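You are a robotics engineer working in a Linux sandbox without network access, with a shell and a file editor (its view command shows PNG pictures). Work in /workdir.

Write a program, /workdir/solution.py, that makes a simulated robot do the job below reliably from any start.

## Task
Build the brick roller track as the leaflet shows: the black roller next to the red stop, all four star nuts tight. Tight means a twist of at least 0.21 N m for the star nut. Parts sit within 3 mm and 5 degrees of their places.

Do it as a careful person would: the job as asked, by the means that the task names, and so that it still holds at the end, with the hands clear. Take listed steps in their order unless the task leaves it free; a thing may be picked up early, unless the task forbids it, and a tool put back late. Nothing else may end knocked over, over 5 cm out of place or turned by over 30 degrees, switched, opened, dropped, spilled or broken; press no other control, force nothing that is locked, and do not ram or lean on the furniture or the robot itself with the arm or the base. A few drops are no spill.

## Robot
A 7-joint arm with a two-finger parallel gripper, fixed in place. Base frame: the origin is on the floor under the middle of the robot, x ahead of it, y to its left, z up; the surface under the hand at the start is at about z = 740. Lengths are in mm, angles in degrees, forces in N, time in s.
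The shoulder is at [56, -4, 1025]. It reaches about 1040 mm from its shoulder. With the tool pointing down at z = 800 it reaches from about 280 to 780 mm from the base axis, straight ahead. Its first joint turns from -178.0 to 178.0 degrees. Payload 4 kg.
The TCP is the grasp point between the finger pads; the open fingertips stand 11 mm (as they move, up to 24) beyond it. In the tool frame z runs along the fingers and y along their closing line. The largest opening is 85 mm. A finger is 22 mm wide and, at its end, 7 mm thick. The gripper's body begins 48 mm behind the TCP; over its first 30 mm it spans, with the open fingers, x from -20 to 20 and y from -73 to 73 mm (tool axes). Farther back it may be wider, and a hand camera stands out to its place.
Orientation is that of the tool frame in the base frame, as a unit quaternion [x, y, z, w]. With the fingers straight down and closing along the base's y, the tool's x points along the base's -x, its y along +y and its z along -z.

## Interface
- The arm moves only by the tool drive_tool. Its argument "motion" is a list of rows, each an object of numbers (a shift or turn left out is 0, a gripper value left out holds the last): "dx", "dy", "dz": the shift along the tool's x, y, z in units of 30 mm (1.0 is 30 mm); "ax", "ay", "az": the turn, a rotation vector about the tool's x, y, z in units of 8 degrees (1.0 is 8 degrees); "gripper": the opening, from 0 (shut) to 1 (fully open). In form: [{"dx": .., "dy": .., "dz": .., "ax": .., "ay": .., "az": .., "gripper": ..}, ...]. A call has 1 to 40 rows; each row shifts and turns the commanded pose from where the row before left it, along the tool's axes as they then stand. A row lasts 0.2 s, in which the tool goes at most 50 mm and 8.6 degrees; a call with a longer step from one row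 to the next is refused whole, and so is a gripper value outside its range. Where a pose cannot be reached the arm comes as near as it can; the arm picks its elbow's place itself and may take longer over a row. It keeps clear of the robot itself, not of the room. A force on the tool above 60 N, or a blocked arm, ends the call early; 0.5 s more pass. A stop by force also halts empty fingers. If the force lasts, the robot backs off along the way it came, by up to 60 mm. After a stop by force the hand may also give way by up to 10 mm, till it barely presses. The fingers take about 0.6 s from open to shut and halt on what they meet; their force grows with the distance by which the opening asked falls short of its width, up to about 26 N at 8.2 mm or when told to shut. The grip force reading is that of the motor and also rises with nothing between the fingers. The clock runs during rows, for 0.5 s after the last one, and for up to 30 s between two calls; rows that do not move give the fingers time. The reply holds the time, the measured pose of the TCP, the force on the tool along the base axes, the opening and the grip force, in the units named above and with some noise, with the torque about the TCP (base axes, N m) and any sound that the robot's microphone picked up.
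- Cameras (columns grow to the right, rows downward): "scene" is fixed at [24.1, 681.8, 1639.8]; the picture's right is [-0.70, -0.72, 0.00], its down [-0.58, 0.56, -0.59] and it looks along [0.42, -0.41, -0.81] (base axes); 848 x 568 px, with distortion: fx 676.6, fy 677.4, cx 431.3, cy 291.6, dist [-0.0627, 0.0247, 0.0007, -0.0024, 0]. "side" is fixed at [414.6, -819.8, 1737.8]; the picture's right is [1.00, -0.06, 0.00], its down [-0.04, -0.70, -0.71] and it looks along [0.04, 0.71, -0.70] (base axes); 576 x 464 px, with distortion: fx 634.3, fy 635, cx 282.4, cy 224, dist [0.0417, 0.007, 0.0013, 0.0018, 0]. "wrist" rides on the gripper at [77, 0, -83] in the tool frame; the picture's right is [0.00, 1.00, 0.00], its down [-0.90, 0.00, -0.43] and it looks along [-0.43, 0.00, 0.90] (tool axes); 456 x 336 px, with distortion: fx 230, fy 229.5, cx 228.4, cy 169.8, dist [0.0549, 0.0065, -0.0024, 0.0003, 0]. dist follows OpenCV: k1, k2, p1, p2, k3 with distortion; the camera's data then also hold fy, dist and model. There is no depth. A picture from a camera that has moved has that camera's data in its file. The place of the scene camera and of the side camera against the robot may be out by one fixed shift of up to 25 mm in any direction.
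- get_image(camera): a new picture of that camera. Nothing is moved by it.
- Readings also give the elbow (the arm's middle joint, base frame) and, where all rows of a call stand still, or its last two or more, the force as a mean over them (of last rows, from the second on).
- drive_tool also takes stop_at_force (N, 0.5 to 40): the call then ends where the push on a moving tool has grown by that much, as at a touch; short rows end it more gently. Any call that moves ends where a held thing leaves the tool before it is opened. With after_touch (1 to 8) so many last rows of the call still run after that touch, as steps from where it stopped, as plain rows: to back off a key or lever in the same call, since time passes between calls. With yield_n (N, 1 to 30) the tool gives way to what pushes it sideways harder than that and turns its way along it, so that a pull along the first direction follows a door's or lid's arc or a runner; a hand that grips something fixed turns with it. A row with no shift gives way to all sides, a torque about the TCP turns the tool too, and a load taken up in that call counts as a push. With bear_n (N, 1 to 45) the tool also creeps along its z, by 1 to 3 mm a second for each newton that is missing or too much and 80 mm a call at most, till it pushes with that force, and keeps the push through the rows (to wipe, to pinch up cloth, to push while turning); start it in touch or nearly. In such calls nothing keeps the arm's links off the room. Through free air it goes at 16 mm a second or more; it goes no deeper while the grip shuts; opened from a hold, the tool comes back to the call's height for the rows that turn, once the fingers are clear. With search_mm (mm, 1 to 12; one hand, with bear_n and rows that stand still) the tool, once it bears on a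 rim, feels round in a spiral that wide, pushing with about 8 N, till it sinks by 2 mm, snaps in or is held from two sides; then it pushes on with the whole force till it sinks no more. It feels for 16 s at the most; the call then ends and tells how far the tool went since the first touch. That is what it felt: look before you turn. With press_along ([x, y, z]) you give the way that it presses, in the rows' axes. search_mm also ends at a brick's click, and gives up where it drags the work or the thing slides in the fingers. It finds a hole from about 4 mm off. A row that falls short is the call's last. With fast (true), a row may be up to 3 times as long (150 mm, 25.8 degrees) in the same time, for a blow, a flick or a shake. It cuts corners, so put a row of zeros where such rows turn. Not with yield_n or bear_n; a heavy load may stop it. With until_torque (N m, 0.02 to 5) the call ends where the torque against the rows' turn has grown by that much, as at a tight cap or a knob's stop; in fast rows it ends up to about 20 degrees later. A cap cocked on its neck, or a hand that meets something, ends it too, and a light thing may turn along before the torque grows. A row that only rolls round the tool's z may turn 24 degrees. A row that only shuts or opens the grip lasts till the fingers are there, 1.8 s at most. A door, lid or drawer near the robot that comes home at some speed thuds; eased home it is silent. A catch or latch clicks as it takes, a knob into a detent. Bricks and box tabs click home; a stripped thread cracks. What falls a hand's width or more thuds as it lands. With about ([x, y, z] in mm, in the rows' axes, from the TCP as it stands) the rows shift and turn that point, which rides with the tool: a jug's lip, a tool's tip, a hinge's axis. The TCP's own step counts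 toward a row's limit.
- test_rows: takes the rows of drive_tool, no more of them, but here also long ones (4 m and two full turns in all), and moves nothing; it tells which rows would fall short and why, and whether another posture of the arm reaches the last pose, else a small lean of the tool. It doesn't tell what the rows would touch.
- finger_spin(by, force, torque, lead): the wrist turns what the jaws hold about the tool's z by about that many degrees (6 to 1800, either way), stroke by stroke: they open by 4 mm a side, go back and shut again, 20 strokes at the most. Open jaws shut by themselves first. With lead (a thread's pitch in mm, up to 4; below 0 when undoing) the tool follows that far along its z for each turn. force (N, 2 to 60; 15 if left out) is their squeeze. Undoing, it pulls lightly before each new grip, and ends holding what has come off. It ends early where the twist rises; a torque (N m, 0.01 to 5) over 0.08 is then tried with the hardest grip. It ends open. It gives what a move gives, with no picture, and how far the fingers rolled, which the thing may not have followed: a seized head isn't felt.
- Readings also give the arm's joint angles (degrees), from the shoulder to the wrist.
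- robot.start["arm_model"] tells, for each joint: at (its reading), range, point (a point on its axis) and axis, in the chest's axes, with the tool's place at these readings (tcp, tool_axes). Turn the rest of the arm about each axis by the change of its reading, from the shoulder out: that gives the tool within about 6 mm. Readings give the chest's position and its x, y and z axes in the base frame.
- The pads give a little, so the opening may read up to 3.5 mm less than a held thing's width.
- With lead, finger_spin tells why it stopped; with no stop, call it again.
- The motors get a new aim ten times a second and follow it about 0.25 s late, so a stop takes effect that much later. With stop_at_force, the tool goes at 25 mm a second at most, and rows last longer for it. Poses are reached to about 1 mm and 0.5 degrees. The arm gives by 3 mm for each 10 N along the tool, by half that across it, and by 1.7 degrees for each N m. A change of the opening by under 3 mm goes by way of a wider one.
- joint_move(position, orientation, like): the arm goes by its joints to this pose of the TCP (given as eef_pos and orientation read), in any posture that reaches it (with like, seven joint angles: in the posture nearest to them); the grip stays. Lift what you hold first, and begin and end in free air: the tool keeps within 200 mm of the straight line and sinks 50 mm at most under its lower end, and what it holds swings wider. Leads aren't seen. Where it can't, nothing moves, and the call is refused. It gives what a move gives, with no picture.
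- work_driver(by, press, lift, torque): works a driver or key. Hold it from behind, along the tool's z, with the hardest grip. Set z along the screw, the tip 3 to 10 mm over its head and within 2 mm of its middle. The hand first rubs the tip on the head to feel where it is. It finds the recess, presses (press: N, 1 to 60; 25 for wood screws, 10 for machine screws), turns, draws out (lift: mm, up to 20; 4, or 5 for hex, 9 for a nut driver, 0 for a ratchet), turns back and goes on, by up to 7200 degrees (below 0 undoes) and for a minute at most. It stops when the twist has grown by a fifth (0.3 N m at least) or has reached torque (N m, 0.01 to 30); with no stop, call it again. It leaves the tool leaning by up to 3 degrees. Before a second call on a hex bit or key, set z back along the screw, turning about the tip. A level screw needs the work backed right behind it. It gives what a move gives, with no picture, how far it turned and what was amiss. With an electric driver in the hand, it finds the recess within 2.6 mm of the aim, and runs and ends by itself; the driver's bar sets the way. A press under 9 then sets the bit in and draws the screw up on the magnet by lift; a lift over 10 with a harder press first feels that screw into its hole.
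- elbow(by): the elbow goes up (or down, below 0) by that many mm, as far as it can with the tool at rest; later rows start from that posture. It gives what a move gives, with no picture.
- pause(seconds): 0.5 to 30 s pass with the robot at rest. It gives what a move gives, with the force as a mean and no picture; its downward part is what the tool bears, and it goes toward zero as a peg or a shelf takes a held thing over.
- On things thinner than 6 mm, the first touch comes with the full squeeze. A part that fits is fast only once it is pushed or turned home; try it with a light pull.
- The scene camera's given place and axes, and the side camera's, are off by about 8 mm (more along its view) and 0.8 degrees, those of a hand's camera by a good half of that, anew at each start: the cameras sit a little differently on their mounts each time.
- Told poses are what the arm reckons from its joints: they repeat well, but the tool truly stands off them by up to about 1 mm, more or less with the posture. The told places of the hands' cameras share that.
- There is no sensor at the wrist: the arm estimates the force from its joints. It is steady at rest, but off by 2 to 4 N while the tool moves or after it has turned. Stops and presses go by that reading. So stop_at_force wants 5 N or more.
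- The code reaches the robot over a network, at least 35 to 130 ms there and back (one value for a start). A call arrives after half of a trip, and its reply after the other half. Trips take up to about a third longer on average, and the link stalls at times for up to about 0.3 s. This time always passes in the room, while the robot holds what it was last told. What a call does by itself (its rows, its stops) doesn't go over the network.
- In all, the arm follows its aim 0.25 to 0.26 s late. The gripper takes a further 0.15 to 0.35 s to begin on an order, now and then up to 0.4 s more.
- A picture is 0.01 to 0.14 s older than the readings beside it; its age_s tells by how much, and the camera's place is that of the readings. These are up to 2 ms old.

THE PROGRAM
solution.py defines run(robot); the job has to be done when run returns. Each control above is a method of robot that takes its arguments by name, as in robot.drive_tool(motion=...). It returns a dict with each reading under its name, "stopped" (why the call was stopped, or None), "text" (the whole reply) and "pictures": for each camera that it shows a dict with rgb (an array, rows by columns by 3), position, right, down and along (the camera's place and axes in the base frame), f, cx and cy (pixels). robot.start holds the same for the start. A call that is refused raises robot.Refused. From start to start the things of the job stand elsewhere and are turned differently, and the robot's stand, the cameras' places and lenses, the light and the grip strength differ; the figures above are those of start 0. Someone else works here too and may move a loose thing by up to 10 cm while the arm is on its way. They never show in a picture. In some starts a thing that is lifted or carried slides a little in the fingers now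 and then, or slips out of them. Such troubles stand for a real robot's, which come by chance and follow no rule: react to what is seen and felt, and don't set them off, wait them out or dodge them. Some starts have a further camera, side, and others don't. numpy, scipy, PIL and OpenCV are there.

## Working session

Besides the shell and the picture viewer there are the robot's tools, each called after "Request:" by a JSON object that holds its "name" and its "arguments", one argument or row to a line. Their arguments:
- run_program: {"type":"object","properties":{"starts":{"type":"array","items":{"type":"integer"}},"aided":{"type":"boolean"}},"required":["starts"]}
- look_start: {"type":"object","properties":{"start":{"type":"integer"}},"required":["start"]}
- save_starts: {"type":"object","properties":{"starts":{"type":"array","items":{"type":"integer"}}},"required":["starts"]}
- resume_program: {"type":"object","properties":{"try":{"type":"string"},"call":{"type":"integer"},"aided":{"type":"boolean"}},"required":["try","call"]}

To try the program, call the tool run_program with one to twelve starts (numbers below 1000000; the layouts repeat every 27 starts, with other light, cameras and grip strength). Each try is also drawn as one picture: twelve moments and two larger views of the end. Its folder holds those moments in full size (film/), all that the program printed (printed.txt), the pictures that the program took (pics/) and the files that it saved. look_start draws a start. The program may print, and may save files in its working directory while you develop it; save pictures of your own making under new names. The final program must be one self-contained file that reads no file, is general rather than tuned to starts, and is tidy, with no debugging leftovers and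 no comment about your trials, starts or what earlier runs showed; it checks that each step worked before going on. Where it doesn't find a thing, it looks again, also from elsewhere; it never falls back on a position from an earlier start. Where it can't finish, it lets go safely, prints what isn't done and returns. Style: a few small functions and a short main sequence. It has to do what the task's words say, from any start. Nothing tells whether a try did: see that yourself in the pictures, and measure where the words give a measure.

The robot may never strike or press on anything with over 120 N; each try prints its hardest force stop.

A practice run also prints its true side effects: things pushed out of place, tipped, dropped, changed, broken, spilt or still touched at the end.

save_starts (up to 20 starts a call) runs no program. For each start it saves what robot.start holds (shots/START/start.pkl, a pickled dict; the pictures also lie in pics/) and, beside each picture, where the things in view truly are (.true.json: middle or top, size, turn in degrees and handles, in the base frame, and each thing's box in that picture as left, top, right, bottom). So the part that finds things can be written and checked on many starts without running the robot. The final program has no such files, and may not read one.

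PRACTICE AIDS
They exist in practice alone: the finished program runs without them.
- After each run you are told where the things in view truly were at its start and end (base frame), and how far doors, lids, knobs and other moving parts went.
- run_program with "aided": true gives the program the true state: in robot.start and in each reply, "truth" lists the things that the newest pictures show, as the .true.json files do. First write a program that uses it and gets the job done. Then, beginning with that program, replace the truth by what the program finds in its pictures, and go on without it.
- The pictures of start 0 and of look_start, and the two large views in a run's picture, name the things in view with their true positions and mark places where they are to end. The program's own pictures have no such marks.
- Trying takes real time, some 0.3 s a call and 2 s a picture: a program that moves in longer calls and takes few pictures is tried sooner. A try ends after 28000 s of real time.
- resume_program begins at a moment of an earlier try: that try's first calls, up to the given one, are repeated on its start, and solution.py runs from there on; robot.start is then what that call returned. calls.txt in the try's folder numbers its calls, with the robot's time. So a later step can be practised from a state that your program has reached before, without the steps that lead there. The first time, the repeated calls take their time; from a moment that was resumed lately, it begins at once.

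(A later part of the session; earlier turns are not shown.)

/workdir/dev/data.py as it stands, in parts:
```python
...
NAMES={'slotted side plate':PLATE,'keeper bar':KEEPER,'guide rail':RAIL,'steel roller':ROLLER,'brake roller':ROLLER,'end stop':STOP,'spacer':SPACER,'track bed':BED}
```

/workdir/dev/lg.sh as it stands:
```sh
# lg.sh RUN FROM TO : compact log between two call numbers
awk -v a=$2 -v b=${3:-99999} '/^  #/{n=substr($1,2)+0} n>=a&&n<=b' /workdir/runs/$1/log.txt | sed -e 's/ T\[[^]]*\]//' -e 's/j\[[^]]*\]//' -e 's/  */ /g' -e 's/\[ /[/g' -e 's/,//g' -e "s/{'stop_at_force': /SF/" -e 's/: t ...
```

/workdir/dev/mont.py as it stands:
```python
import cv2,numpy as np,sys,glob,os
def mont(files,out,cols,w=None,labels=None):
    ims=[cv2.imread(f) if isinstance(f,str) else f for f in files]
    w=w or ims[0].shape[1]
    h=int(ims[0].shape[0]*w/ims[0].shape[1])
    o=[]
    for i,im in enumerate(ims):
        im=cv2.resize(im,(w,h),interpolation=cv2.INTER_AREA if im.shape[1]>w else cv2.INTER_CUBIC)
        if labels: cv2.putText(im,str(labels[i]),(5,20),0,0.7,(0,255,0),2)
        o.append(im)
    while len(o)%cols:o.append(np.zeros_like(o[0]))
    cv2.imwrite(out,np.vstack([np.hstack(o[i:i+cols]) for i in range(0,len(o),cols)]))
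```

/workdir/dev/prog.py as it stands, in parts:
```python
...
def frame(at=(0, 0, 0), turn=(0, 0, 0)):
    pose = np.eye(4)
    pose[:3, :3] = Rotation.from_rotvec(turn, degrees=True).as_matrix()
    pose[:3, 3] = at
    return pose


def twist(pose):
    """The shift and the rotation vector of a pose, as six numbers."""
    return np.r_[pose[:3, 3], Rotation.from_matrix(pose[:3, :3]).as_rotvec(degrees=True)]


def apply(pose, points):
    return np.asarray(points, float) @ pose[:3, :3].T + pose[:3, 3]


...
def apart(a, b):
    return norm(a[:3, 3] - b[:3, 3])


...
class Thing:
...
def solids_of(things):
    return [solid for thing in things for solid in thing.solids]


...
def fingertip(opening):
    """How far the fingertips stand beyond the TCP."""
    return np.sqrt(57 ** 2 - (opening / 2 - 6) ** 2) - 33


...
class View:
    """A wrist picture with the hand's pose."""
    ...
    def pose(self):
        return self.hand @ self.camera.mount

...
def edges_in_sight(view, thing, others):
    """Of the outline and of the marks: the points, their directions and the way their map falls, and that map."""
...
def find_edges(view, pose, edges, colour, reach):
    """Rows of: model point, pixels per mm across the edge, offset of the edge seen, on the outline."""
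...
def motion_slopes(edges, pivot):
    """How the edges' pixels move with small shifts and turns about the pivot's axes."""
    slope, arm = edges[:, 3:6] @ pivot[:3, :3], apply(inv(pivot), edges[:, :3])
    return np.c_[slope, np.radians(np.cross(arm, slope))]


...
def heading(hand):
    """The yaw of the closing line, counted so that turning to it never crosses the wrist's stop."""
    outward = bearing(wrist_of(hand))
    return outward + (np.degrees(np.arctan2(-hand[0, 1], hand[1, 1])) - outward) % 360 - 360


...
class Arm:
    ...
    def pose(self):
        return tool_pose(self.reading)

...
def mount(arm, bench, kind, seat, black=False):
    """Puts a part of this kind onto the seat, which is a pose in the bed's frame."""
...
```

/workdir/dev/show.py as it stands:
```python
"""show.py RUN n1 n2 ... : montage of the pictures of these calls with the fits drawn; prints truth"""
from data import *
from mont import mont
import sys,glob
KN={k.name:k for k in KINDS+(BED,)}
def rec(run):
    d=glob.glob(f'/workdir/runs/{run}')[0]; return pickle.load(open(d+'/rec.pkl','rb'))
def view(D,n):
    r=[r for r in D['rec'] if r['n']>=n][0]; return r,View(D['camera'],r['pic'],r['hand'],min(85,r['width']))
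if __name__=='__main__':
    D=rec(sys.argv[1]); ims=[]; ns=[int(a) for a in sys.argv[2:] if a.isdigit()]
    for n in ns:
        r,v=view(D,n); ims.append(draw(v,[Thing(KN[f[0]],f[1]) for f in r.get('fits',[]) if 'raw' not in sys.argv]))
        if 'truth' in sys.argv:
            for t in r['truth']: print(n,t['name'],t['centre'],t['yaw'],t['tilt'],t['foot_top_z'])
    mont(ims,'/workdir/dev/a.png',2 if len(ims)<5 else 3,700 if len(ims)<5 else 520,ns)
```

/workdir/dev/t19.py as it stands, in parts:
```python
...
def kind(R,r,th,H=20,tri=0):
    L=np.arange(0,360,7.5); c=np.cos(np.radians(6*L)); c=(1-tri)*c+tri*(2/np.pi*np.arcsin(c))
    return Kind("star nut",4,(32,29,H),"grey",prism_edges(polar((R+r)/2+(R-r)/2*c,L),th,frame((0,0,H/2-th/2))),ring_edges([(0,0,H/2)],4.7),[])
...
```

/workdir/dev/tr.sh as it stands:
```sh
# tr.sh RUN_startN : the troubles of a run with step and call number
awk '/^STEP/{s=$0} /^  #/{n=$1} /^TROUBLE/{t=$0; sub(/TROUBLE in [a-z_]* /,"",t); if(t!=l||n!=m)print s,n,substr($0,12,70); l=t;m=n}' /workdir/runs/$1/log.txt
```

```bash
cd /workdir/dev; cat > ba.py <<'E'
from show import *
import copy,re
def rowsfor(view,thing,others,reach):
    out=[find_edges(view,thing.pose,e,c,reach) for e,c in edges_in_sight(view,thing,others) if e.size]
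    r=np.vstack(out) if out else np.zeros((0,8)); return r[~np.isnan(r[:,6])]
def ba(pairs,things,cam,tslack,reaches=(4,3,2,2,2),vs=0.0,cs=(5,5,5,1,1,1),bias=0.5,info=False):
    """pairs: (view,thing index,others)"""
    views=list({id(p[0]):p[0] for p in pairs}.values()); vi={id(v):i for i,v in enumerate(views)}
    n=len(things); N=6+7*n+6*len(views)
    slack=np.r_[cs,np.concatenate([np.r_[s,bias] for s in tslack]),np.tile(np.array([1,1,1,.12,.12,.12])*vs,len(views))]
    total=np.zeros(N); lin=np.ones(N,bool); lin[6+6:6+7*n:7]=False; lin[6+7*n:]=False
    for reach in reaches:
        A=[];b=[]
        for v,i,oth in pairs:
            f=rowsfor(v,things[i],oth,reach)
            J=np.zeros((len(f),N),np.float32); J[:,:6]=-motion_slopes(f,v.pose); J[:,6+7*i:12+7*i]=motion_slopes(f,frame(things[i].pose[:3,3])); J[:,12+7*i]=f[:,7]
            k=6+7*n+6*vi[id(v)]; J[:,k:k+6]=-motion_slopes(f,v.hand); A.append(J); b.append(f[:,6])
        A=np.vstack(A)*slack; b=np.concatenate(b); step=np.zeros(N)
        for tol in np.geomspace(reach,reach/4,5):
            W=A.T/(1+((b-A@step)/tol)**2)**2
            H=W@A+np.eye(N); step=np.linalg.solve(H,W@b-total)
        total[lin]+=step[lin]; ch=step*slack
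        cam.mount=cam.mount@frame(ch[:3],ch[3:6])
        for i,t in enumerate(things):
            p=frame(t.pose[:3,3]); c=ch[6+7*i:]; t.pose=p@frame(c[:3],c[3:6])@inv(p)@t.pose
    return dict(bias=ch[12:6+7*n:7],vn=ch[6+7*n:].reshape(-1,6),sd=np.sqrt(np.diag(inv(H)))[:6]*slack[:6],rms=np.median(np.abs(b-A@step)))
def setup(run):
    D=rec(run); n0=min(D['states']); cam,bp,top,room,loose,seated=pickle.loads(D['states'][n0])
    things=[Thing(BED,bp)]+[Thing(KN[n],p,k) for n,p,k in loose]
    first=[View(cam,r['pic'],r['hand'],85) for r in D['rec'] if r['n']<=n0]
    truth={}
    for r in D['rec']:
        if r['n']<=n0:
            for t in r['truth']: truth[tuple(t['centre'])]=t
    return D,cam,things,first,list(truth.values()),n0
def true_of(t,truth):
    c=[x for x in truth if NAMES.get(x['name']) is t.kind]
    x=min(c,key=lambda x:norm(np.array(x['centre'][:2])-t.pose[:2,3]),default=None)
    return x if x and norm(np.array(x['centre'][:2])-t.pose[:2,3])<6 else None
def close_pairs(D,cam,things):
    out=[];used=set()
    for r in D['rec']:
        for f in r.get('fits',[])[:1]:
            for i,t in enumerate(things):
                if f[0]==t.kind.name and t.kind is not BED and apart(f[1],t.pose)<5 and r['step'] and r['hand'][2,3]<900 and r['width']>t.kind.size[1]+8 and i not in used:
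                    out.append((View(cam,r['pic'],r['hand'],min(85,r['width'])),i,[]))
                elif f[0]==t.kind.name and apart(f[1],t.pose)<50 and r['step'] and r['width']<t.kind.size[1]+3: used.add(i)
    return out
def errs(things,truth):
    return np.array([t.pose[:2,3]-true_of(t,truth)['centre'][:2] for t in things if true_of(t,truth)])
if __name__=='__main__':
  ref={}
  for s in sys.argv[1:]:
    D,cam,things,first,truth,n0=setup('027_start'+s); m0=cam.mount.copy()
    things=[t for t in things if true_of(t,truth) and t.kind is not ROLLER]
    e0=errs(things,truth)
    pairs=[(v,i,solids_of(x for x in things if x is not t)) for v in first for i,t in enumerate(things)]
    cp=close_pairs(D,cam,things)
    for t in things: t.pose[:2,3]=true_of(t,truth)['centre'][:2]
    r=ba(pairs+cp,things,cam,[(.15,.15,0,0,0,5)]*len(things),vs=.8)
    ref[s]=cam.mount
    print(s,len(cp),'mount err',twist(inv(cam.mount)@m0).round(2),'sd',r['sd'],'view sd',r['vn'].std(0),'bias',r['bias'][:5],'e0',e0.mean(0),flush=True)
  pickle.dump(ref,open('ref.pkl','wb'))
E
time python3 ba.py 1 2 3 4 8 10 11 12 13 15 19 26
```

```text
1 30 mount err [ 0.62 -1.98  0.62 -0.25 -0.08 -0.06] sd [0.18 0.21 0.18 0.04 0.04 0.03] view sd [0.26 0.41 0.26 0.03 0.02 0.02] bias [-0.05 -0.33 -0.14  1.03  1.2 ] e0 [0.05 0.52]
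2 19 mount err [ 1.17  0.52 -0.19  0.18 -0.17 -0.02] sd [0.21 0.23 0.19 0.04 0.04 0.03] view sd [0.41 0.49 0.23 0.04 0.03 0.03] bias [ 0.04  0.11 -0.18  0.72  1.14] e0 [1.08 1.1 ]
3 24 mount err [ 2.2  -0.13 -0.62  0.02 -0.35 -0.1 ] sd [0.2  0.23 0.19 0.04 0.04 0.03] view sd [0.38 0.51 0.34 0.03 0.02 0.04] bias [-0.11 -0.42  0.2   1.27  0.88] e0 [-0.23  1.42]
4 15 mount err [-0.85 -0.21 -0.22 -0.08  0.09 -0.06] sd [0.22 0.25 0.19 0.04 0.04 0.03] view sd [0.33 0.31 0.23 0.03 0.02 0.04] bias [-0.06 -0.17 -0.3   1.06  0.12] e0 [-0.2  -0.09]
8 15 mount err [ 0.48  0.05 -0.43 -0.01  0.01  0.08] sd [0.22 0.26 0.2  0.04 0.04 0.03] view sd [0.37 0.51 0.32 0.03 0.02 0.03] bias [-0.09 -0.05 -0.19  1.13  0.64] e0 [ 0.31 -0.39]
10 24 mount err [ 0.86  0.24 -0.06 -0.03 -0.11  0.01] sd [0.19 0.21 0.18 0.04 0.04 0.03] view sd [0.33 0.36 0.28 0.02 0.02 0.02] bias [-0.06 -0.07 -0.06  0.77  1.1 ] e0 [-0.37  0.51]
11 30 mount err [ 0.66 -0.01 -0.52 -0.04 -0.02  0.08] sd [0.19 0.22 0.19 0.04 0.04 0.03] view sd [0.38 0.33 0.18 0.02 0.02 0.03] bias [ 0.23 -0.2  -0.28  1.2   1.03] e0 [ 0.29 -0.12]
12 6 mount err [-0.36  0.02 -0.41  0.2  -0.17 -0.13] sd [0.28 0.3  0.22 0.04 0.04 0.03] view sd [0.45 0.6  0.53 0.06 0.04 0.03] bias [-0.01 -0.02 -0.44  0.71  1.01] e0 [0.52 2.87]
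13 27 mount err [ 0.29  0.34  0.71 -0.02 -0.08 -0.02] sd [0.17 0.2  0.17 0.04 0.03 0.03] view sd [0.35 0.44 0.34 0.03 0.03 0.03] bias [-0.05  0.01 -0.02  1.08  1.08] e0 [-0.66  0.81]
15 15 mount err [ 0.45 -1.06 -0.23 -0.15 -0.26 -0.16] sd [0.22 0.24 0.19 0.04 0.04 0.03] view sd [0.43 0.42 0.26 0.03 0.03 0.02] bias [-0.07 -0.24 -0.09  0.74  1.11] e0 [-1.28  2.06]
19 7 mount err [ 0.02 -0.71  0.78 -0.13 -0.04 -0.02] sd [0.25 0.3  0.21 0.05 0.04 0.03] view sd [0.29 0.33 0.39 0.04 0.03 0.04] bias [-0.08  0.17 -0.27  0.73  1.1 ] e0 [-0.4   0.31]
26 30 mount err [ 0.11 -0.24  0.51  0.01  0.03  0.02] sd [0.19 0.22 0.18 0.04 0.04 0.03] view sd [0.29 0.31 0.29 0.02 0.02 0.02] bias [ 0.09 -0.01 -0.31  1.21  0.87] e0 [0.26 0.37]
real	0m40.686s
user	0m50.809s
sys	0m1.152s
```

```bash
cd /workdir/dev; grep -n "fit bed" ../runs/027_start3/log.txt | sed -e 's/  */ /g' | awk '{print $4}' | tr '\n' ' '; echo;  grep -n "fit bed" ../runs/027_start26/log.txt | sed -e 's/  */ /g' | awk '{print $4}' | tr '\n' ' '; python3 show.py 027_start3 43 75 80 84
```

```text
q0.63 q0.90 q0.98 q0.90 q0.00 q0.00 q0.00 q0.00 q0.00 q0.82 q0.00 q0.00 q0.98 q0.97 q0.94 q0.81 q0.21 q0.00 q1.00 q1.00 q1.00 q1.00 q1.00 q0.74 q0.92 q1.00 q1.00 q1.00 q0.97 q1.00 q0.00 q0.00 q0.00 q0.00 q0.00 q0.57 q0.41 q0.12 q0.17 
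q0.59 q0.92 q0.93 q0.87 q1.00 q1.00 q1.00 q0.96 q0.00 q0.72 q0.72 q0.00 q1.00 q1.00 q0.96 q0.98 q0.00 q1.00 q1.00 q1.00 q0.98 q0.87 q0.98 q0.73 q0.95 q0.90 q0.94 
```

View /workdir/dev/a.png

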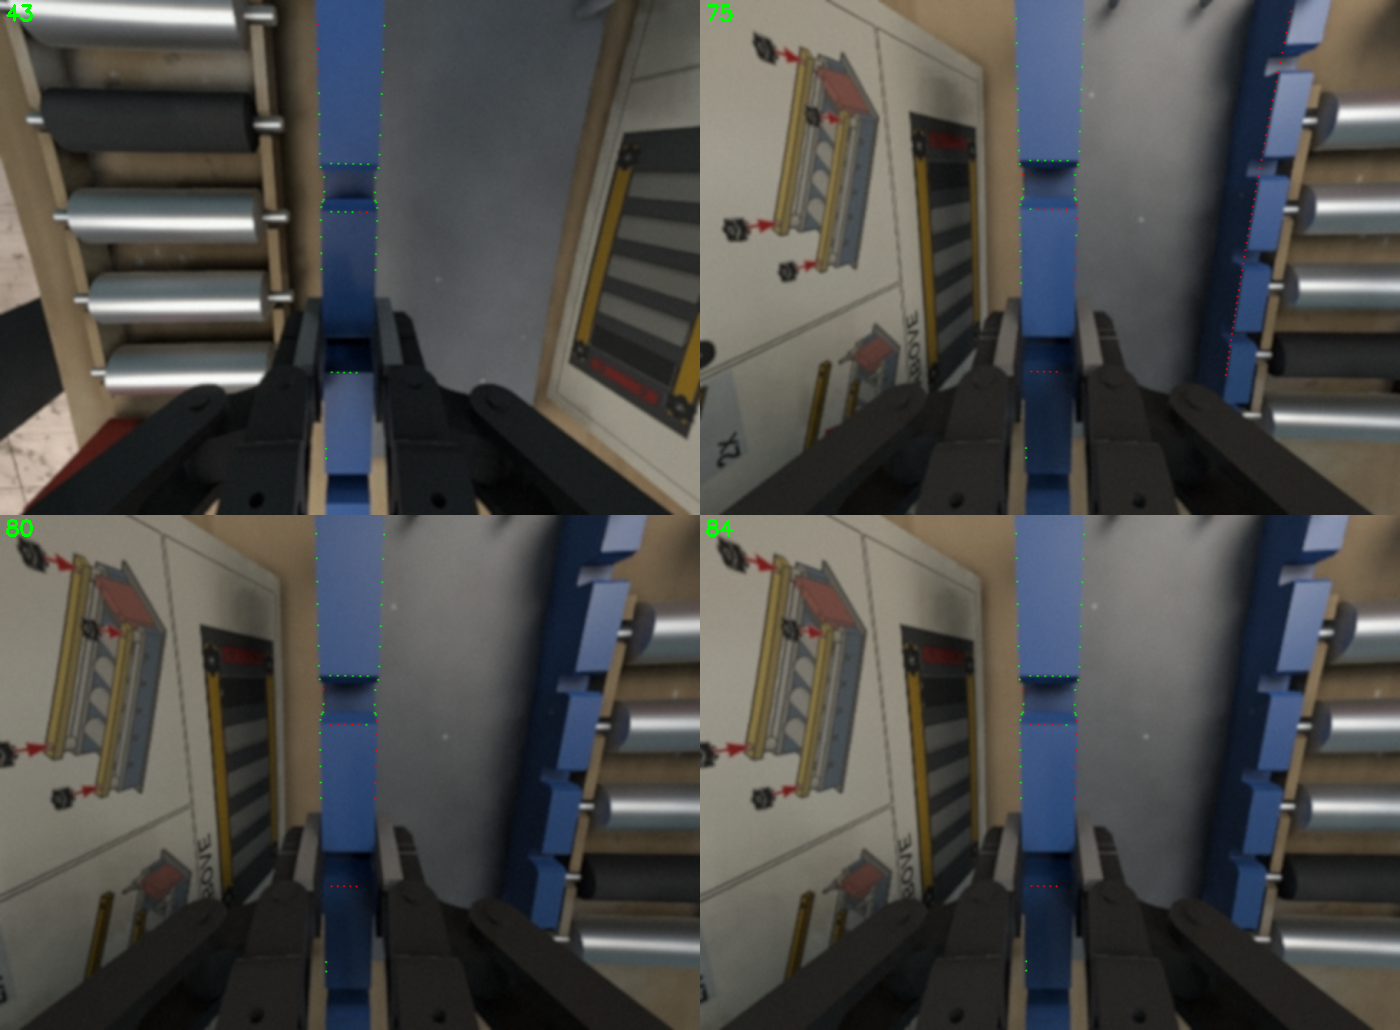

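```bash
cd /workdir/dev; cat > ba2.py <<'E'
from ba import *
def tcp_err(m,ref,z=0):
    # where a point truly at (0,0,z) of the tool is located on the plane z with mount m
    d=m[:3,:3]@apply(inv(ref),(0,0,z)); p=m[:3,3]+d*(z-m[2,3])/d[2]; return p[:2]
def lateral(D,cam):
    out=[]
    for r in D['rec']:
        for f in r.get('fits',[])[:1]:
            if f[0] in('side plate','keeper bar','end stop') and abs(r['width']-16)<2 and len(out)<12:
                v=View(cam,r['pic'],r['hand'],r['width']); t=Thing(KN[f[0]],f[2]); pads=frame(apply(r['hand'],(0,0,fingertip(16)-10)),(0,0,heading(r['hand'])))
                fit([v],t,(1,3,1,0,1,1),(4,2,2),pivot=pads); out.append((inv(r['hand'])@t.pose)[1,3])
    return np.mean(out)
for s in sys.argv[1:]:
    D,cam,things,first,truth,n0=setup('027_start'+s); m0=cam.mount.copy()
    things=[t for t in things if t.kind is not ROLLER]; p0=[t.pose.copy() for t in things]
    pairs=[(v,i,solids_of(x for x in things if x is not t)) for v in first for i,t in enumerate(things)]
    cp=close_pairs(D,cam,things); L=[LEVEL]*len(things)
    l0=lateral(D,cam)
    ba(pairs+cp,things,cam,L,vs=.6); ref=cam.mount.copy(); bref=things[0].pose[:2,3].copy()
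    line='%3s ref lat %.1f | now'%(s,lateral(D,cam))+str(tcp_err(m0,ref).round(1))+' z%.1f bed'%twist(inv(ref)@m0)[2]+str((p0[0][:2,3]-bref).round(1))+' lat %.1f'%l0
    for vs in(0,.6):
        cam.mount=m0.copy()
        for t,p in zip(things,p0): t.pose=p.copy()
        r=ba(pairs,things,cam,L,vs=vs)
        line+=' | '+str(tcp_err(cam.mount,ref).round(1))+' z%.1f bed'%twist(inv(ref)@cam.mount)[2]+str((things[0].pose[:2,3]-bref).round(1))+' lat %.1f'%lateral(D,cam)
    print(line,flush=True)
E
time python3 ba2.py 1 2 3 4 8 10 11 12 13 15 19 26
```

```text
  1 ref lat -0.2 | now[2.2 1. ] z0.5 bed[0.4 0.1] lat 0.8 | [-0.   0.4] z-0.1 bed[0.2 0.1] lat 0.2 | [-0.2  0.5] z-0.4 bed[ 0.5 -0.1] lat 0.3
  2 ref lat -0.1 | now[-0.5  1. ] z0.4 bed[0.3 0.9] lat 0.8 | [0.  0.3] z0.1 bed[ 0.4 -0.1] lat 0.2 | [-0.4  0.6] z-0.3 bed[ 0.5 -0.2] lat 0.5
  3 ref lat 0.0 | now[-0.   1.4] z-0.6 bed[-0.2  1.2] lat 1.3 | [0.6 0.8] z0.3 bed[-0.4  0.7] lat 0.7 | [-0.   0.3] z-0.3 bed[0.1 0.5] lat 0.3
  4 ref lat 0.2 | now[-0.  -0.3] z-0.1 bed[-0.3 -0.2] lat -0.1 | [0.2 0.1] z0.3 bed[-0.3 -0.2] lat 0.4 | [-0.4  0.4] z-0.0 bed[ 0.1 -0.2] lat 0.6
  8 ref lat 0.2 | now[-0.3 -0.2] z-0.2 bed[-0.2  0.1] lat -0.1 | [-0.  -0.2] z0.3 bed[-0.3 -0. ] lat -0.0 | [-0.3  0. ] z-0.3 bed[0.1 0.3] lat 0.2
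 10 ref lat 0.2 | now[-0.4  0.8] z-0.1 bed[-0.  -0.3] lat 1.0 | [-0.1  0.7] z0.4 bed[-0.1 -0.2] lat 0.9 | [-0.6  0.6] z-0.2 bed[0.3 0. ] lat 0.8
 11 ref lat -0.2 | now[-0.4  0.3] z-0.4 bed[ 0.2 -0.5] lat 0.1 | [-0.5  0.5] z-0.1 bed[ 0.1 -0.3] lat 0.3 | [-0.4  0.3] z-0.5 bed[ 0.4 -0.1] lat 0.2
 12 ref lat -1.0 | now[-0.2 -0.1] z-0.1 bed[-0.1  1.8] lat -1.2 | [ 0.6 -0.6] z0.5 bed[-0.5  1.1] lat -1.6 | [0.9 0.6] z0.4 bed[0.5 0.2] lat -0.4
 13 ref lat -0.0 | now[-0.2  0.3] z1.0 bed[-0.7  0.6] lat 0.3 | [-0.3 -0.1] z0.2 bed[-0.2  0.2] lat -0.1 | [-0.2  0.3] z-0.2 bed[0.1 0.3] lat 0.3
 15 ref lat 0.3 | now[1.5 0.8] z-0.3 bed[-0.1  0.6] lat 1.0 | [1.1 0.1] z0.2 bed[-0.1  0.2] lat 0.4 | [-0.1  0.1] z-0.4 bed[0.3 0.3] lat 0.3
 19 ref lat 0.6 | now[ 0.9 -0.1] z1.1 bed[-0.7  0.2] lat 0.6 | [0.3 0.1] z0.7 bed[-0.4  0.1] lat 0.7 | [-0.3 -0.1] z0.1 bed[-0.1  0.2] lat 0.6
 26 ref lat 0.1 | now[0.5 0.3] z0.5 bed[0.2 0.1] lat 0.4 | [-0.4  0.3] z0.2 bed[-0.2  0.1] lat 0.3 | [0.  0.8] z-0.4 bed[0.6 0.1] lat 0.9
real	3m1.770s
user	3m33.138s
sys	0m1.771s
```

```bash
cd /workdir; sh dev/tr.sh 027_start13 | head -5; sh dev/lg.sh 027_start13 325 366 | grep -v "fit bed" | cut -c1-110; sh dev/tr.sh 027_start10 | head -3; sh dev/lg.sh 027_start10 292 313
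```

```text
STEP 330 front guide rail #364 enter the guide rail does not go onto its seat
STEP 330 front guide rail #432 enter the guide rail does not go onto its seat
STEP 330 front guide rail #470 travel stopped in row 12: the force on the tool passed its limit at 81
STEP 330 front guide rail #503 travel stopped in row 11: the force on the tool passed its limit at 60
STEP 330 front guide rail #536 travel stopped in row 13: the arm was blocked (hand on something outsi
 #325 6 t443 [708.2 61.7 857.2] F[-1.7 -3.4 0.9] w16.8 SF12} 
 fit spacer hand q0.82 d [-0. 0.3 0.4 -0. -0.2 -0. ] at [718.9 65.4 845.6] -9.6 err [-0.1 -0.6 0.6]
 off [[0.1 -0.6 37.2] [0.1 -0.6 37.2]] defl [0.2 -0.5 0.2]
 #327 5 t446 [708.1 61.6 821.1] F[-0.2 -3.8 6.4] w16.8 SF15} 
 off [[0.1 -0.7 1.1] [0.1 -0.7 1.1]] defl [0.1 -0.6 4.3]
 #328 1 t447 [708.1 61.5 821.1] F[0.2 -0.5 1.8] w16.8 
 #329 1 t448 [707.8 61.9 820.7] F[0.9 0.1 -0.6] w24.8 
 #330 4 t449 [708.4 61.6 881.2] F[2.3 1.3 -0.5] w24.8 
STEP 330 front guide rail
 plan 0.0s guide rail [671.03 -191.55 747. ] cost -18 tilt 45/45 swing 0 head -182/-90 hold [-6.96 0. 20.89]
 #331 11 t452 [661.5 -190.8 836.2] F[-0.1 1.0 0.3] w30.0 
 fit rail q1.00 d [-1.1 -1.2 0. 0. 0. 0.1] at [669.9 -192.7 747. ] 177.9 err [-1.1 -0.7 0. ]
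 #333 3 t454 [659.6 -191.9 796.7] F[0.2 1.4 -1.3] w30.0 
 fit rail q1.00 d [-0.6 -0.1 0. 0. 0. -0. ] at [669.3 -192.8 747. ] 177.9 err [-1.7 -0.8 0. ]
 #335 5 t456 [660.0 -193.4 767.1] F[-0.9 -1.0 1.6] w30.0 SF12} 
 fit rail q0.99 d [-0.5 -0.3 -0. 0. 0. 0. ] at [668.8 -193.1 747. ] 177.9 err [-2.2 -1.1 0. ]
 #337 1 t457 [660.1 -193.4 767.2] F[-1.9 1.0 -0.1] w18.2 
 #338 5 t458 [659.7 -193.1 806.9] F[-2.2 -0.8 0.8] w18.2 
 fit rail hand q1.00 d [-0. 0.2 1.1 -0. -0.1 -0.1] at [668.4 -193.7 787.9] 177.8 err [-2.6 -0.7 0.9]
 #340 17 t463 [595.1 192.2 878.9] F[0.4 -1.3 0.6] w18.2 
 fit rail hand q0.97 d [0. -0. 0.3 -0. 0.2 -0.1] at [594.9 200.9 859. ] -89.8 err [-0.1 -2.1 1. ]
 #342 3 t464 [593.3 191.1 873.7] F[0.0 -1.8 -0.2] w18.2 
 #343 3 t465 [594.6 191.3 874.3] F[0.6 -1.5 -0.7] w18.2 
 #344 3 t466 [593.4 191.8 873.9] F[-0.4 -1.7 -2.9] w18.2 
 #345 3 t467 [593.8 190.9 874.9] F[-0.2 -2.0 -1.1] w18.2 
 off [[-0.3 -0.6 29.8] [0.3 -0.6 29.7]] defl [0. -0.5 0.8]
 #346 6 t469 [594.1 191.6 870.4] F[0.6 1.4 1.5] w18.2 SF12} stopped in row 5
 fit rail hand q0.99 d [0. -0. 0.2 -0. 0.1 -0.1] at [594.1 200.3 850.5] -89.8 err [0.1 -1.7 0.5]
 #348 3 t470 [594.0 191.6 874.3] F[-1.0 1.1 -1.7] w18.2 
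 fit rail hand q0.97 d [0. -0. 0.3 -0. 0.1 -0.1] at [594. 200.3 854.4] -89.7 err [-0. -1.7 0.4]
 off [[0.2 0.0 29.4] [0.5 0.0 28.9]] defl [0.2 0.2 0.2]
 #350 6 t472 [594.5 191.8 870.4] F[2.0 -0.7 1.6] w18.2 SF12} stopped in row 5
 fit rail hand q0.99 d [0. -0. 0.3 -0. 0.1 -0.1] at [594.5 200.6 850.5] -89.7 err [0.5 -2.4 0.5]
 #352 3 t473 [594.0 191.8 873.6] F[3.0 -0.6 -0.4] w18.2 
 fit rail hand q0.99 d [0. -0. 0.4 -0. 0. -0.1] at [594. 200.5 853.8] -89.7 err [-0. -2.5 0.8]
 off [[0.2 0.2 28.7] [0.5 0.2 28.2]] defl [0.2 0.4 -0.5]
 #354 6 t475 [594.1 191.9 870.6] F[-1.0 1.1 1.5] w18.2 SF12} stopped in row 5
 fit rail hand q0.99 d [0. -0. 0.2 -0. 0. -0.1] at [594.1 200.7 850.7] -89.6 err [0.1 -2.3 0.7]
 #356 3 t476 [593.8 192.0 873.7] F[-1.6 -0.8 -1.5] w18.2 
 fit rail hand q0.97 d [0. -0. 0.3 -0. -0. -0.1] at [593.7 200.7 853.9] -89.8 err [-0.3 -2.3 0.9]
 off [[-0.1 0.4 28.7] [0.2 0.4 28.4]] defl [0. 0.6 -0.4]
 #358 6 t478 [593.9 191.8 870.3] F[-0.3 1.6 1.7] w18.2 SF12} stopped in row 5
 fit rail hand q0.99 d [0. -0.1 0.3 -0. -0. -0.1] at [593.8 200.5 850.5] -89.8 err [-0.2 -2.5 0.5]
 #360 3 t479 [593.8 192.0 874.1] F[-1.2 2.1 1.2] w18.2 
 fit rail hand q0.97 d [0. -0.1 0.4 -0. -0. -0.1] at [593.7 200.7 854.3] -89.8 err [-0.3 -2.3 1.3]
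 off [[-0.3 0.4 29.2] [0.4 0.4 28.7]] defl [0. 0.6 -0. ]
 #362 6 t481 [593.9 192.1 870.6] F[-0.9 -2.5 -1.3] w18.2 SF12} stopped in row 5
 fit rail hand q0.97 d [0. -0.1 0.3 -0. -0. -0.1] at [593.8 200.9 850.7] -89.8 err [-0.2 -2.1 0.7]
 #364 3 t482 [594.0 191.3 873.6] F[1.2 -2.0 -2.3] w18.2 
TROUBLE in enter the guide rail does not go onto its seat
 #365 6 t484 [593.5 191.7 903.6] F[1.3 2.1 0.8] w18.2 SF20} 
 #366 17 t488 [573.0 -139.9 791.4] F[-1.3 2.5 -0.5] w18.2 
 fit rail hand q1.00 d [-0. 0.1 0.7 0. -0.3 -0.1] at [581.8 -140. 772. ] 179.9 err [-2.2 -1. 1. ]
STEP 289 spacer 4 #311 press_home the spacer does not go down
STEP 289 spacer 4 #382 fetch no spacer was found
STEP 289 spacer 4 #452 fetch no spacer was found
 #292 3 t433 [425.5 691.6 798.8] F[-0.5 -2.0 1.3] w30.0 
 fit spacer q0.88 d [0. 0.3 -0. 0. 0. 1.6] at [428.3 692.9 750. ] 2.1 err [0.3 -1.1 0. ]
 #294 5 t436 [424.5 690.2 767.0] F[3.0 1.0 -0.5] w30.0 SF12} 
 fit spacer q0.84 d [-0. -0.7 0. 0. 0. 1.5] at [428.3 692.2 750. ] 3.6 err [0.3 -1.8 0. ]
 #296 1 t437 [424.6 690.2 767.3] F[3.0 1.7 -1.1] w17.9 
 #297 5 t439 [424.9 690.6 806.6] F[1.4 2.4 -0.4] w17.9 
 fit spacer hand q0.75 d [0. 0.8 0.1 0. -0. -0. ] at [428.9 692.1 789.4] 2.2 err [-0.1 -0.9 0.4]
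 #299 18 t444 [606.1 148.6 881.4] F[2.9 1.7 -0.8] w16.8 
 fit spacer hand q0.71 d [0. 0.9 2.8 0. 0.9 -0. ] at [610.3 147.7 866.9] -30.2 err [1.3 -1.3 2.9]
 fit bed q1.00 d [-0. -0. -0. 0. 0. -0.] at [550. 284.7 744. ] -90.2 err [-1. -0.3 0. ]
 #301 3 t445 [608.0 150.0 872.1] F[2.2 0.7 -2.0] w16.8 
 off [[0.4 0.4 49.5] [0.4 0.4 49.5]] defl [0.5 0.5 0.5]
 #302 6 t447 [608.7 150.0 860.5] F[2.1 -0.9 2.8] w16.8 SF12} 
 fit spacer hand q0.79 d [0. 0.8 -0.1 0. 0.6 -0. ] at [612.7 149.1 845.9] -30.3 err [0.7 -0.9 2.9]
 off [[1.2 0.4 38.0] [1.2 0.4 38.0]] defl [1.2 0.5 0.9]
 #304 5 t450 [608.6 150.0 825.3] F[-1.5 -0.8 9.3] w16.8 SF15} 
 #305 3 t451 [608.6 150.1 825.4] F[0.3 0.1 -0.4] w16.8 
 fit spacer hand q0.31 d [0. 0.3 1.7 -0. 0.4 -0. ] at [612.6 149.8 812.6] -30.3 err [0.6 -0.2 4.6]
 #307 3 t452 [608.8 150.1 825.3] F[-2.7 0.2 8.3] w16.8 SF15} 
 #308 3 t453 [608.7 150.1 825.3] F[-0.5 -0.3 0.6] w16.8 
 fit spacer hand q0.21 d [0. 0.2 0.5 -0. 0.3 -0. ] at [612.8 149.9 811.3] -30.2 err [0.8 -0.1 3.3]
 #310 3 t455 [609.3 150.2 825.2] F[-1.9 -0.3 8.3] w16.8 SF15} 
 #311 3 t456 [609.3 150.2 825.2] F[0.9 -0.3 0.3] w16.8 
 fit spacer hand q0.24 d [0. 0.2 0.5 -0. 0.8 -0. ] at [613.4 150. 811.2] -30.4 err [0.4 -0. 3.2]
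TROUBLE in press_home the spacer does not go down
 #313 6 t458 [609.0 150.7 856.3] F[0.7 1.6 0.4] w16.8 SF20} 
```

```bash
cd /workdir; sh dev/tr.sh 027_start11 | head -3; n=$(sh dev/tr.sh 027_start11 | head -1 | sed -e 's/.*#\([0-9]*\).*/\1/'); sh dev/lg.sh 027_start11 $((n-8)) $((n+4)); echo; sh dev/tr.sh 027_start15 | head -8;  sh dev/tr.sh 027_start19 | head -4; sh dev/tr.sh 027_start4 | head -3
```

```text
STEP 257 spacer 2 #268 travel stopped in row 22: the held thing left the tool; the commanded 
STEP 354 front guide rail #364 travel stopped in row 10: the held thing left the tool; the commanded 
STEP 437 star nut 1 #444 pick the star nut is not between the fingers
 #261 3 t375 [457.3 -104.5 797.4] F[0.3 -2.5 -0.2] w29.6 
 fit spacer q0.90 d [0.2 0.3 0. 0. 0. -0.5] at [454.9 -105.2 750. ] -1.0 err [-0.1 0.8 0. ]
 #263 4 t377 [457.1 -104.8 767.0] F[-0.1 2.4 0.7] w29.6 SF12} 
 fit spacer q0.81 d [-0.3 -0.1 0. 0. 0. -0.2] at [454.6 -105.3 750. ] -1.2 err [-0.4 0.7 0. ]
 #265 1 t378 [457.1 -104.8 767.1] F[-0.7 2.3 0.6] w17.6 
 #266 5 t380 [457.1 -105.0 807.4] F[-0.9 2.9 0.0] w17.6 
 fit spacer hand q0.98 d [-0. 0.3 0. -0. -0.1 -0. ] at [454.6 -105.3 790.3] -0.9 err [-0.4 -0.3 0.3]
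 #268 39 t385 [540.0 173.1 888.4] F[-0.3 3.4 -0.3] w0.0 stopped in row 22: the held thing left the tool; the commanded pose is now the measured one
TROUBLE in travel stopped in row 22: the held thing left the tool; the commanded pose is now the measured one
 #269 1 t386 [540.1 172.6 888.2] F[-0.6 4.3 -0.9] w0.0 
 #270 1 t387 [540.1 172.6 888.2] F[-0.7 4.6 -0.9] w8.0 
 #271 4 t388 [540.1 171.6 948.6] F[1.0 3.1 0.8] w8.0 
 #272 3 t390 [540.4 172.0 1080.1] F[-0.9 3.2 0.0] w85.3 

STEP 213 rear keeper bar #221 travel no clear way for the hand
STEP 213 rear keeper bar #272 fetch the keeper bar cannot be taken where it lies
STEP 213 rear keeper bar #305 look_closely the keeper bar is not where it was seen
STEP 213 rear keeper bar #414 enter the keeper bar does not go onto its seat
STEP 213 rear keeper bar #417 travel stopped in row 4: the held thing left the tool; the commanded p
STEP 213 rear keeper bar #417 persist too many tries
STEP 65 rear side plate #73 pick stopped in row 5: the held thing left the tool; the commanded pos
STEP 65 rear side plate #106 look_closely the side plate is not where it was seen
STEP 65 rear side plate #108 free_hand stopped in row 2: the force on the tool passed its limit at 
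STEP 65 rear side plate #141 free_hand stopped in row 3: the force on the tool passed its limit at 
STEP 64 rear side plate #74 travel stopped in row 1: the held thing left the tool; the commanded p
STEP 295 spacer 1 #351 enter the spacer does not go onto its seat
STEP 295 spacer 1 #427 look_closely the spacer is not where it was seen
```

```bash
cd /workdir; grep -H "left the tool" runs/0*/log.txt | grep "#" | sed -e 's/ T\[[^]]*\]//' -e 's/j\[[^]]*\]//' -e 's/  */ /g' -e 's/: the held.*//' -e 's/log.txt//' | cut -c6-130; cd dev; cat > tt.py <<'E'
"""tt.py RUN a b name: the truth of things of that name in pictures a..b, when changed"""
from show import *
D=rec(sys.argv[1]); seen=set()
for r in D['rec']:
    if int(sys.argv[2])<=r['n']<=int(sys.argv[3]):
        for t in r['truth']:
            k=(t['name'],tuple(t['centre']))
            if any(a in t['name'] for a in sys.argv[4:]) and k not in seen: seen.add(k); print(r['n'],t['name'],t['centre'],'yaw',t['yaw'],'tilt',t['tilt'],t['foot_top_z'],t['size'])
E
python3 tt.py 027_start11 269 300 spacer; python3 tt.py 027_start11 365 400 rail;  python3 tt.py 027_start19 74 104 plate; python3 tt.py 027_start4 75 105 plate
```

```text
013_start0/: #62 9 t95 [517.2, 274.2, 892.1] F[0.9, -0.4, -0.3] w0.0 stopped in row 9
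017_start0/: #266 3 t334 [625.6, 279.5, 906.5] F[-0.3, 1.9, -4.6] w0.0 stopped in row 3
025_start0/: #103 13 t717 [472.8, 119.1, 844.3] F[-1.3, -0.4, -2.4] w0.0 stopped in row 13
027_start11/: #268 39 t385 [540.0, 173.1, 888.4] F[-0.3, 3.4, -0.3] w0.0 stopped in row 22
027_start11/: #364 22 t516 [557.5, 56.8, 976.7] F[-0.8, 1.3, -2.1] w0.0 stopped in row 10
027_start15/: #417 9 t605 [235.0, -12.9, 897.9] F[-3.2, 0.8, -2.3] w0.0 stopped in row 4
027_start19/: #73 5 t122 [565.5, 416.1, 821.2] F[1.0, 0.4, -0.4] w0.0 stopped in row 5
027_start4/: #74 18 t127 [547.9, 371.0, 825.2] F[3.0, 0.1, 1.3] w0.0 stopped in row 1
274 spacer [489.0, 754.0, 750.0] yaw -11.0 tilt 0 [740.0, 760.0] [18.0, 18.0, 20.0]
274 spacer [525.0, 107.0, 750.0] yaw -97.0 tilt 0 [740.0, 760.0] [18.0, 18.0, 20.0]
274 spacer [398.0, 476.0, 750.0] yaw 96.0 tilt 0 [740.0, 760.0] [18.0, 18.0, 20.0]
370 guide rail [511.0, 642.0, 747.0] yaw 1.0 tilt 0 [740.0, 754.0] [300.0, 18.0, 14.0]
370 guide rail [602.0, -23.0, 747.0] yaw -3.0 tilt 0 [740.0, 754.0] [300.0, 18.0, 14.0]
79 slotted side plate [564.0, 416.0, 760.0] yaw -2.0 tilt 0 [740.0, 780.0] [300.0, 16.0, 40.0]
79 slotted side plate [589.0, 199.0, 768.0] yaw 90.0 tilt 0 [748.0, 788.0] [300.0, 16.0, 40.0]
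80 slotted side plate [548.0, 369.0, 760.0] yaw 7.0 tilt 0 [740.0, 780.0] [300.0, 16.0, 40.0]
80 slotted side plate [541.0, 140.0, 768.0] yaw -89.0 tilt 0 [748.0, 788.0] [300.0, 16.0, 40.0]
```

```bash
cd /workdir; sh dev/lg.sh 027_start19 62 78;  sh dev/lg.sh 027_start19 102 110 | cut -c1-400; grep STOCK runs/027_start19/log.txt | sed -n 2p | cut -c1-300; sh dev/lg.sh 027_start11 436 446
```

```text
 #62 5 t102 [570.0 200.1 954.4] F[1.8 1.2 0.3] w85.1 
 #64 17 t106 [600.0 229.9 943.6] F[2.0 -0.6 0.5] w85.1 
 fit bed q0.86 d [0.5 0.2 0. 0. 0. 0.2] at [650. 198.8 744. ] -90.4 err [-1. -0.2 0. ]
STEP 65 rear side plate
 plan 0.0s side plate [563.67 415.82 760. ] cost -67 tilt 10/10 swing 0 head -2/-270 hold [-1.35 -0. 21.61]
 #66 40 t115 [565.3 415.6 850.2] F[0.8 1.9 -0.7] w27.7 
 fit plate q0.90 d [0.6 -0. 0. 0. 0. 0. ] at [564.3 415.8 760. ] 177.9 err [0.3 -0.2 0. ]
 #68 3 t116 [566.7 415.0 811.9] F[-1.1 2.0 -0.9] w27.7 
 fit plate q0.84 d [-0.6 -0.1 0. 0. 0. 0. ] at [563.7 415.7 760. ] 177.9 err [-0.3 -0.3 0. ]
 #70 5 t118 [565.7 416.1 781.1] F[0.8 0.0 0.9] w27.7 SF12} 
 fit plate q0.79 d [0.8 0.5 -0. 0. 0. -0. ] at [564.4 416.1 760. ] 177.9 err [0.4 0.1 0. ]
 #72 1 t120 [566.0 415.0 781.4] F[1.8 -0.9 -1.0] w16.0 
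 #73 5 t122 [565.5 416.1 821.2] F[1.0 0.4 -0.4] w0.0 stopped in row 5: the held thing left the tool; the commanded pose is now the measured one
TROUBLE in pick stopped in row 5: the held thing left the tool; the commanded pose is now the measured one
TROUBLE in fetch stopped in row 5: the held thing left the tool; the commanded pose is now the measured one
 #74 1 t122 [565.5 416.0 821.0] F[0.8 0.3 -0.7] w0.0 
 #75 1 t124 [565.5 416.0 821.0] F[1.5 0.8 0.0] w8.0 
 #76 4 t125 [565.3 416.1 881.3] F[1.5 1.1 -0.5] w8.0 
 #77 5 t133 [564.6 415.3 969.0] F[0.8 -0.5 2.3] w84.7 
 #78 28 t139 [437.7 -178.7 964.6] F[2.1 1.1 0.4] w84.7 
 #102 5 t168 [569.3 197.6 841.9] F[0.9 -3.6 0.2] w84.7 
 #104 17 t172 [599.9 227.8 832.4] F[0.9 -1.1 0.3] w84.7 
 fit bed q0.78 d [0.2 -0.3 0. 0. 0. 0.2] at [650.1 198.4 744. ] -90.2 err [-0.9 -0.6 0. ]
STOCK 9.9s [('late' 564 416 760 178) ('rail' 615 -122 747 0) ('rail' 621 530 747 175) ('stop' 503 44 775 6) (' bar' 608 -80 745 3) (' bar' 582 463 745
 plan 0.0s side plate [563.58 415.94 760. ] cost -67 tilt 10/10 swing 0 head -2/-270 hold [-1.35 -0. 21.61]
 #106 40 t191 [570.8 398.1 768.7] F[-4.9 -35.4 44.1] w74.1 
 fit plate q0.00 d [0. 0. 0. 0. 0. -0.] at [563.6 415.9 760. ] 178.1 err [6.6 -30.1 0. ]
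TROUBLE in look_closely the side plate is not where it was seen
TROUBLE in pick the side plate is not where it was seen
TROUBLE in fetch the side plate is not where it was seen
 #108 2 t192 [572.6 399.1 770.2] F[-20.8 -12.6 42.3] w74.1 stopped in row 2
TROUBLE in free_hand stopped in row 2
 #109 1 t193 [573.2 396.4 773.7] F[-2.0 -6.6 7.6] w66.1 
 #110 1 t195 [575.2 398.1 777.7] F[2.9 3.5 3.7] w77.5 
STOCK 9.9s [('late', 564, 416, 760, 178), ('rail', 615, -122, 747, 0), ('rail', 621, 530, 747, 175), ('stop', 503, 44, 775, 6), (' bar', 608, -80, 745, 3), (' bar', 582, 463, 745, 178), ('ller', 504, 200, 759, 0), ('ller', 504, 149, 759, 0), ('ller', 504, 97, 759, -1), ('ller', 504, 253, 759, 0, 'B'
 #436 1 t614 [612.9 284.4 844.1] F[-1.9 -0.5 0.1] w26.0 
 #437 4 t615 [612.4 284.0 904.8] F[-0.5 1.7 -0.2] w26.0 
STEP 437 star nut 1
 plan 0.0s star nut [452.99 -192.52 749.5 ] cost -45 tilt 10/10 swing 0 head -312/-91 hold [-1.09 0. 19.28]
 #438 35 t621 [501.5 -46.6 889.5] F[0.9 -0.7 0.2] w44.1 
 fit nut q0.93 d [-0.4 1.1 0. 0. 0. 2.7] at [452.6 -191.4 749.5] 50.9 err []
 #440 11 t622 [499.8 -49.1 888.9] F[0.1 0.4 0.7] w44.1 
 fit nut q0.85 d [0. 0.2 0. 0. 0. -0.3] at [452.6 -191.3 749.5] 50.5 err []
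 #442 15 t623 [497.8 -50.3 887.9] F[-0.7 0.1 -0.2] w44.1 SF12} 
 fit nut q0.85 d [0. -0.5 0. 0. 0. 0.4] at [452.6 -191.7 749.5] 51.0 err []
 #444 1 t624 [497.8 -50.0 887.7] F[0.3 0.3 -1.1] w0.0 
TROUBLE in pick the star nut is not between the fingers
TROUBLE in fetch the star nut is not between the fingers
 #445 9 t626 [384.6 69.1 980.2] F[1.0 -0.5 1.7] w0.0 
 #446 1 t628 [384.9 68.8 980.2] F[1.7 -0.8 0.4] w8.0 
```

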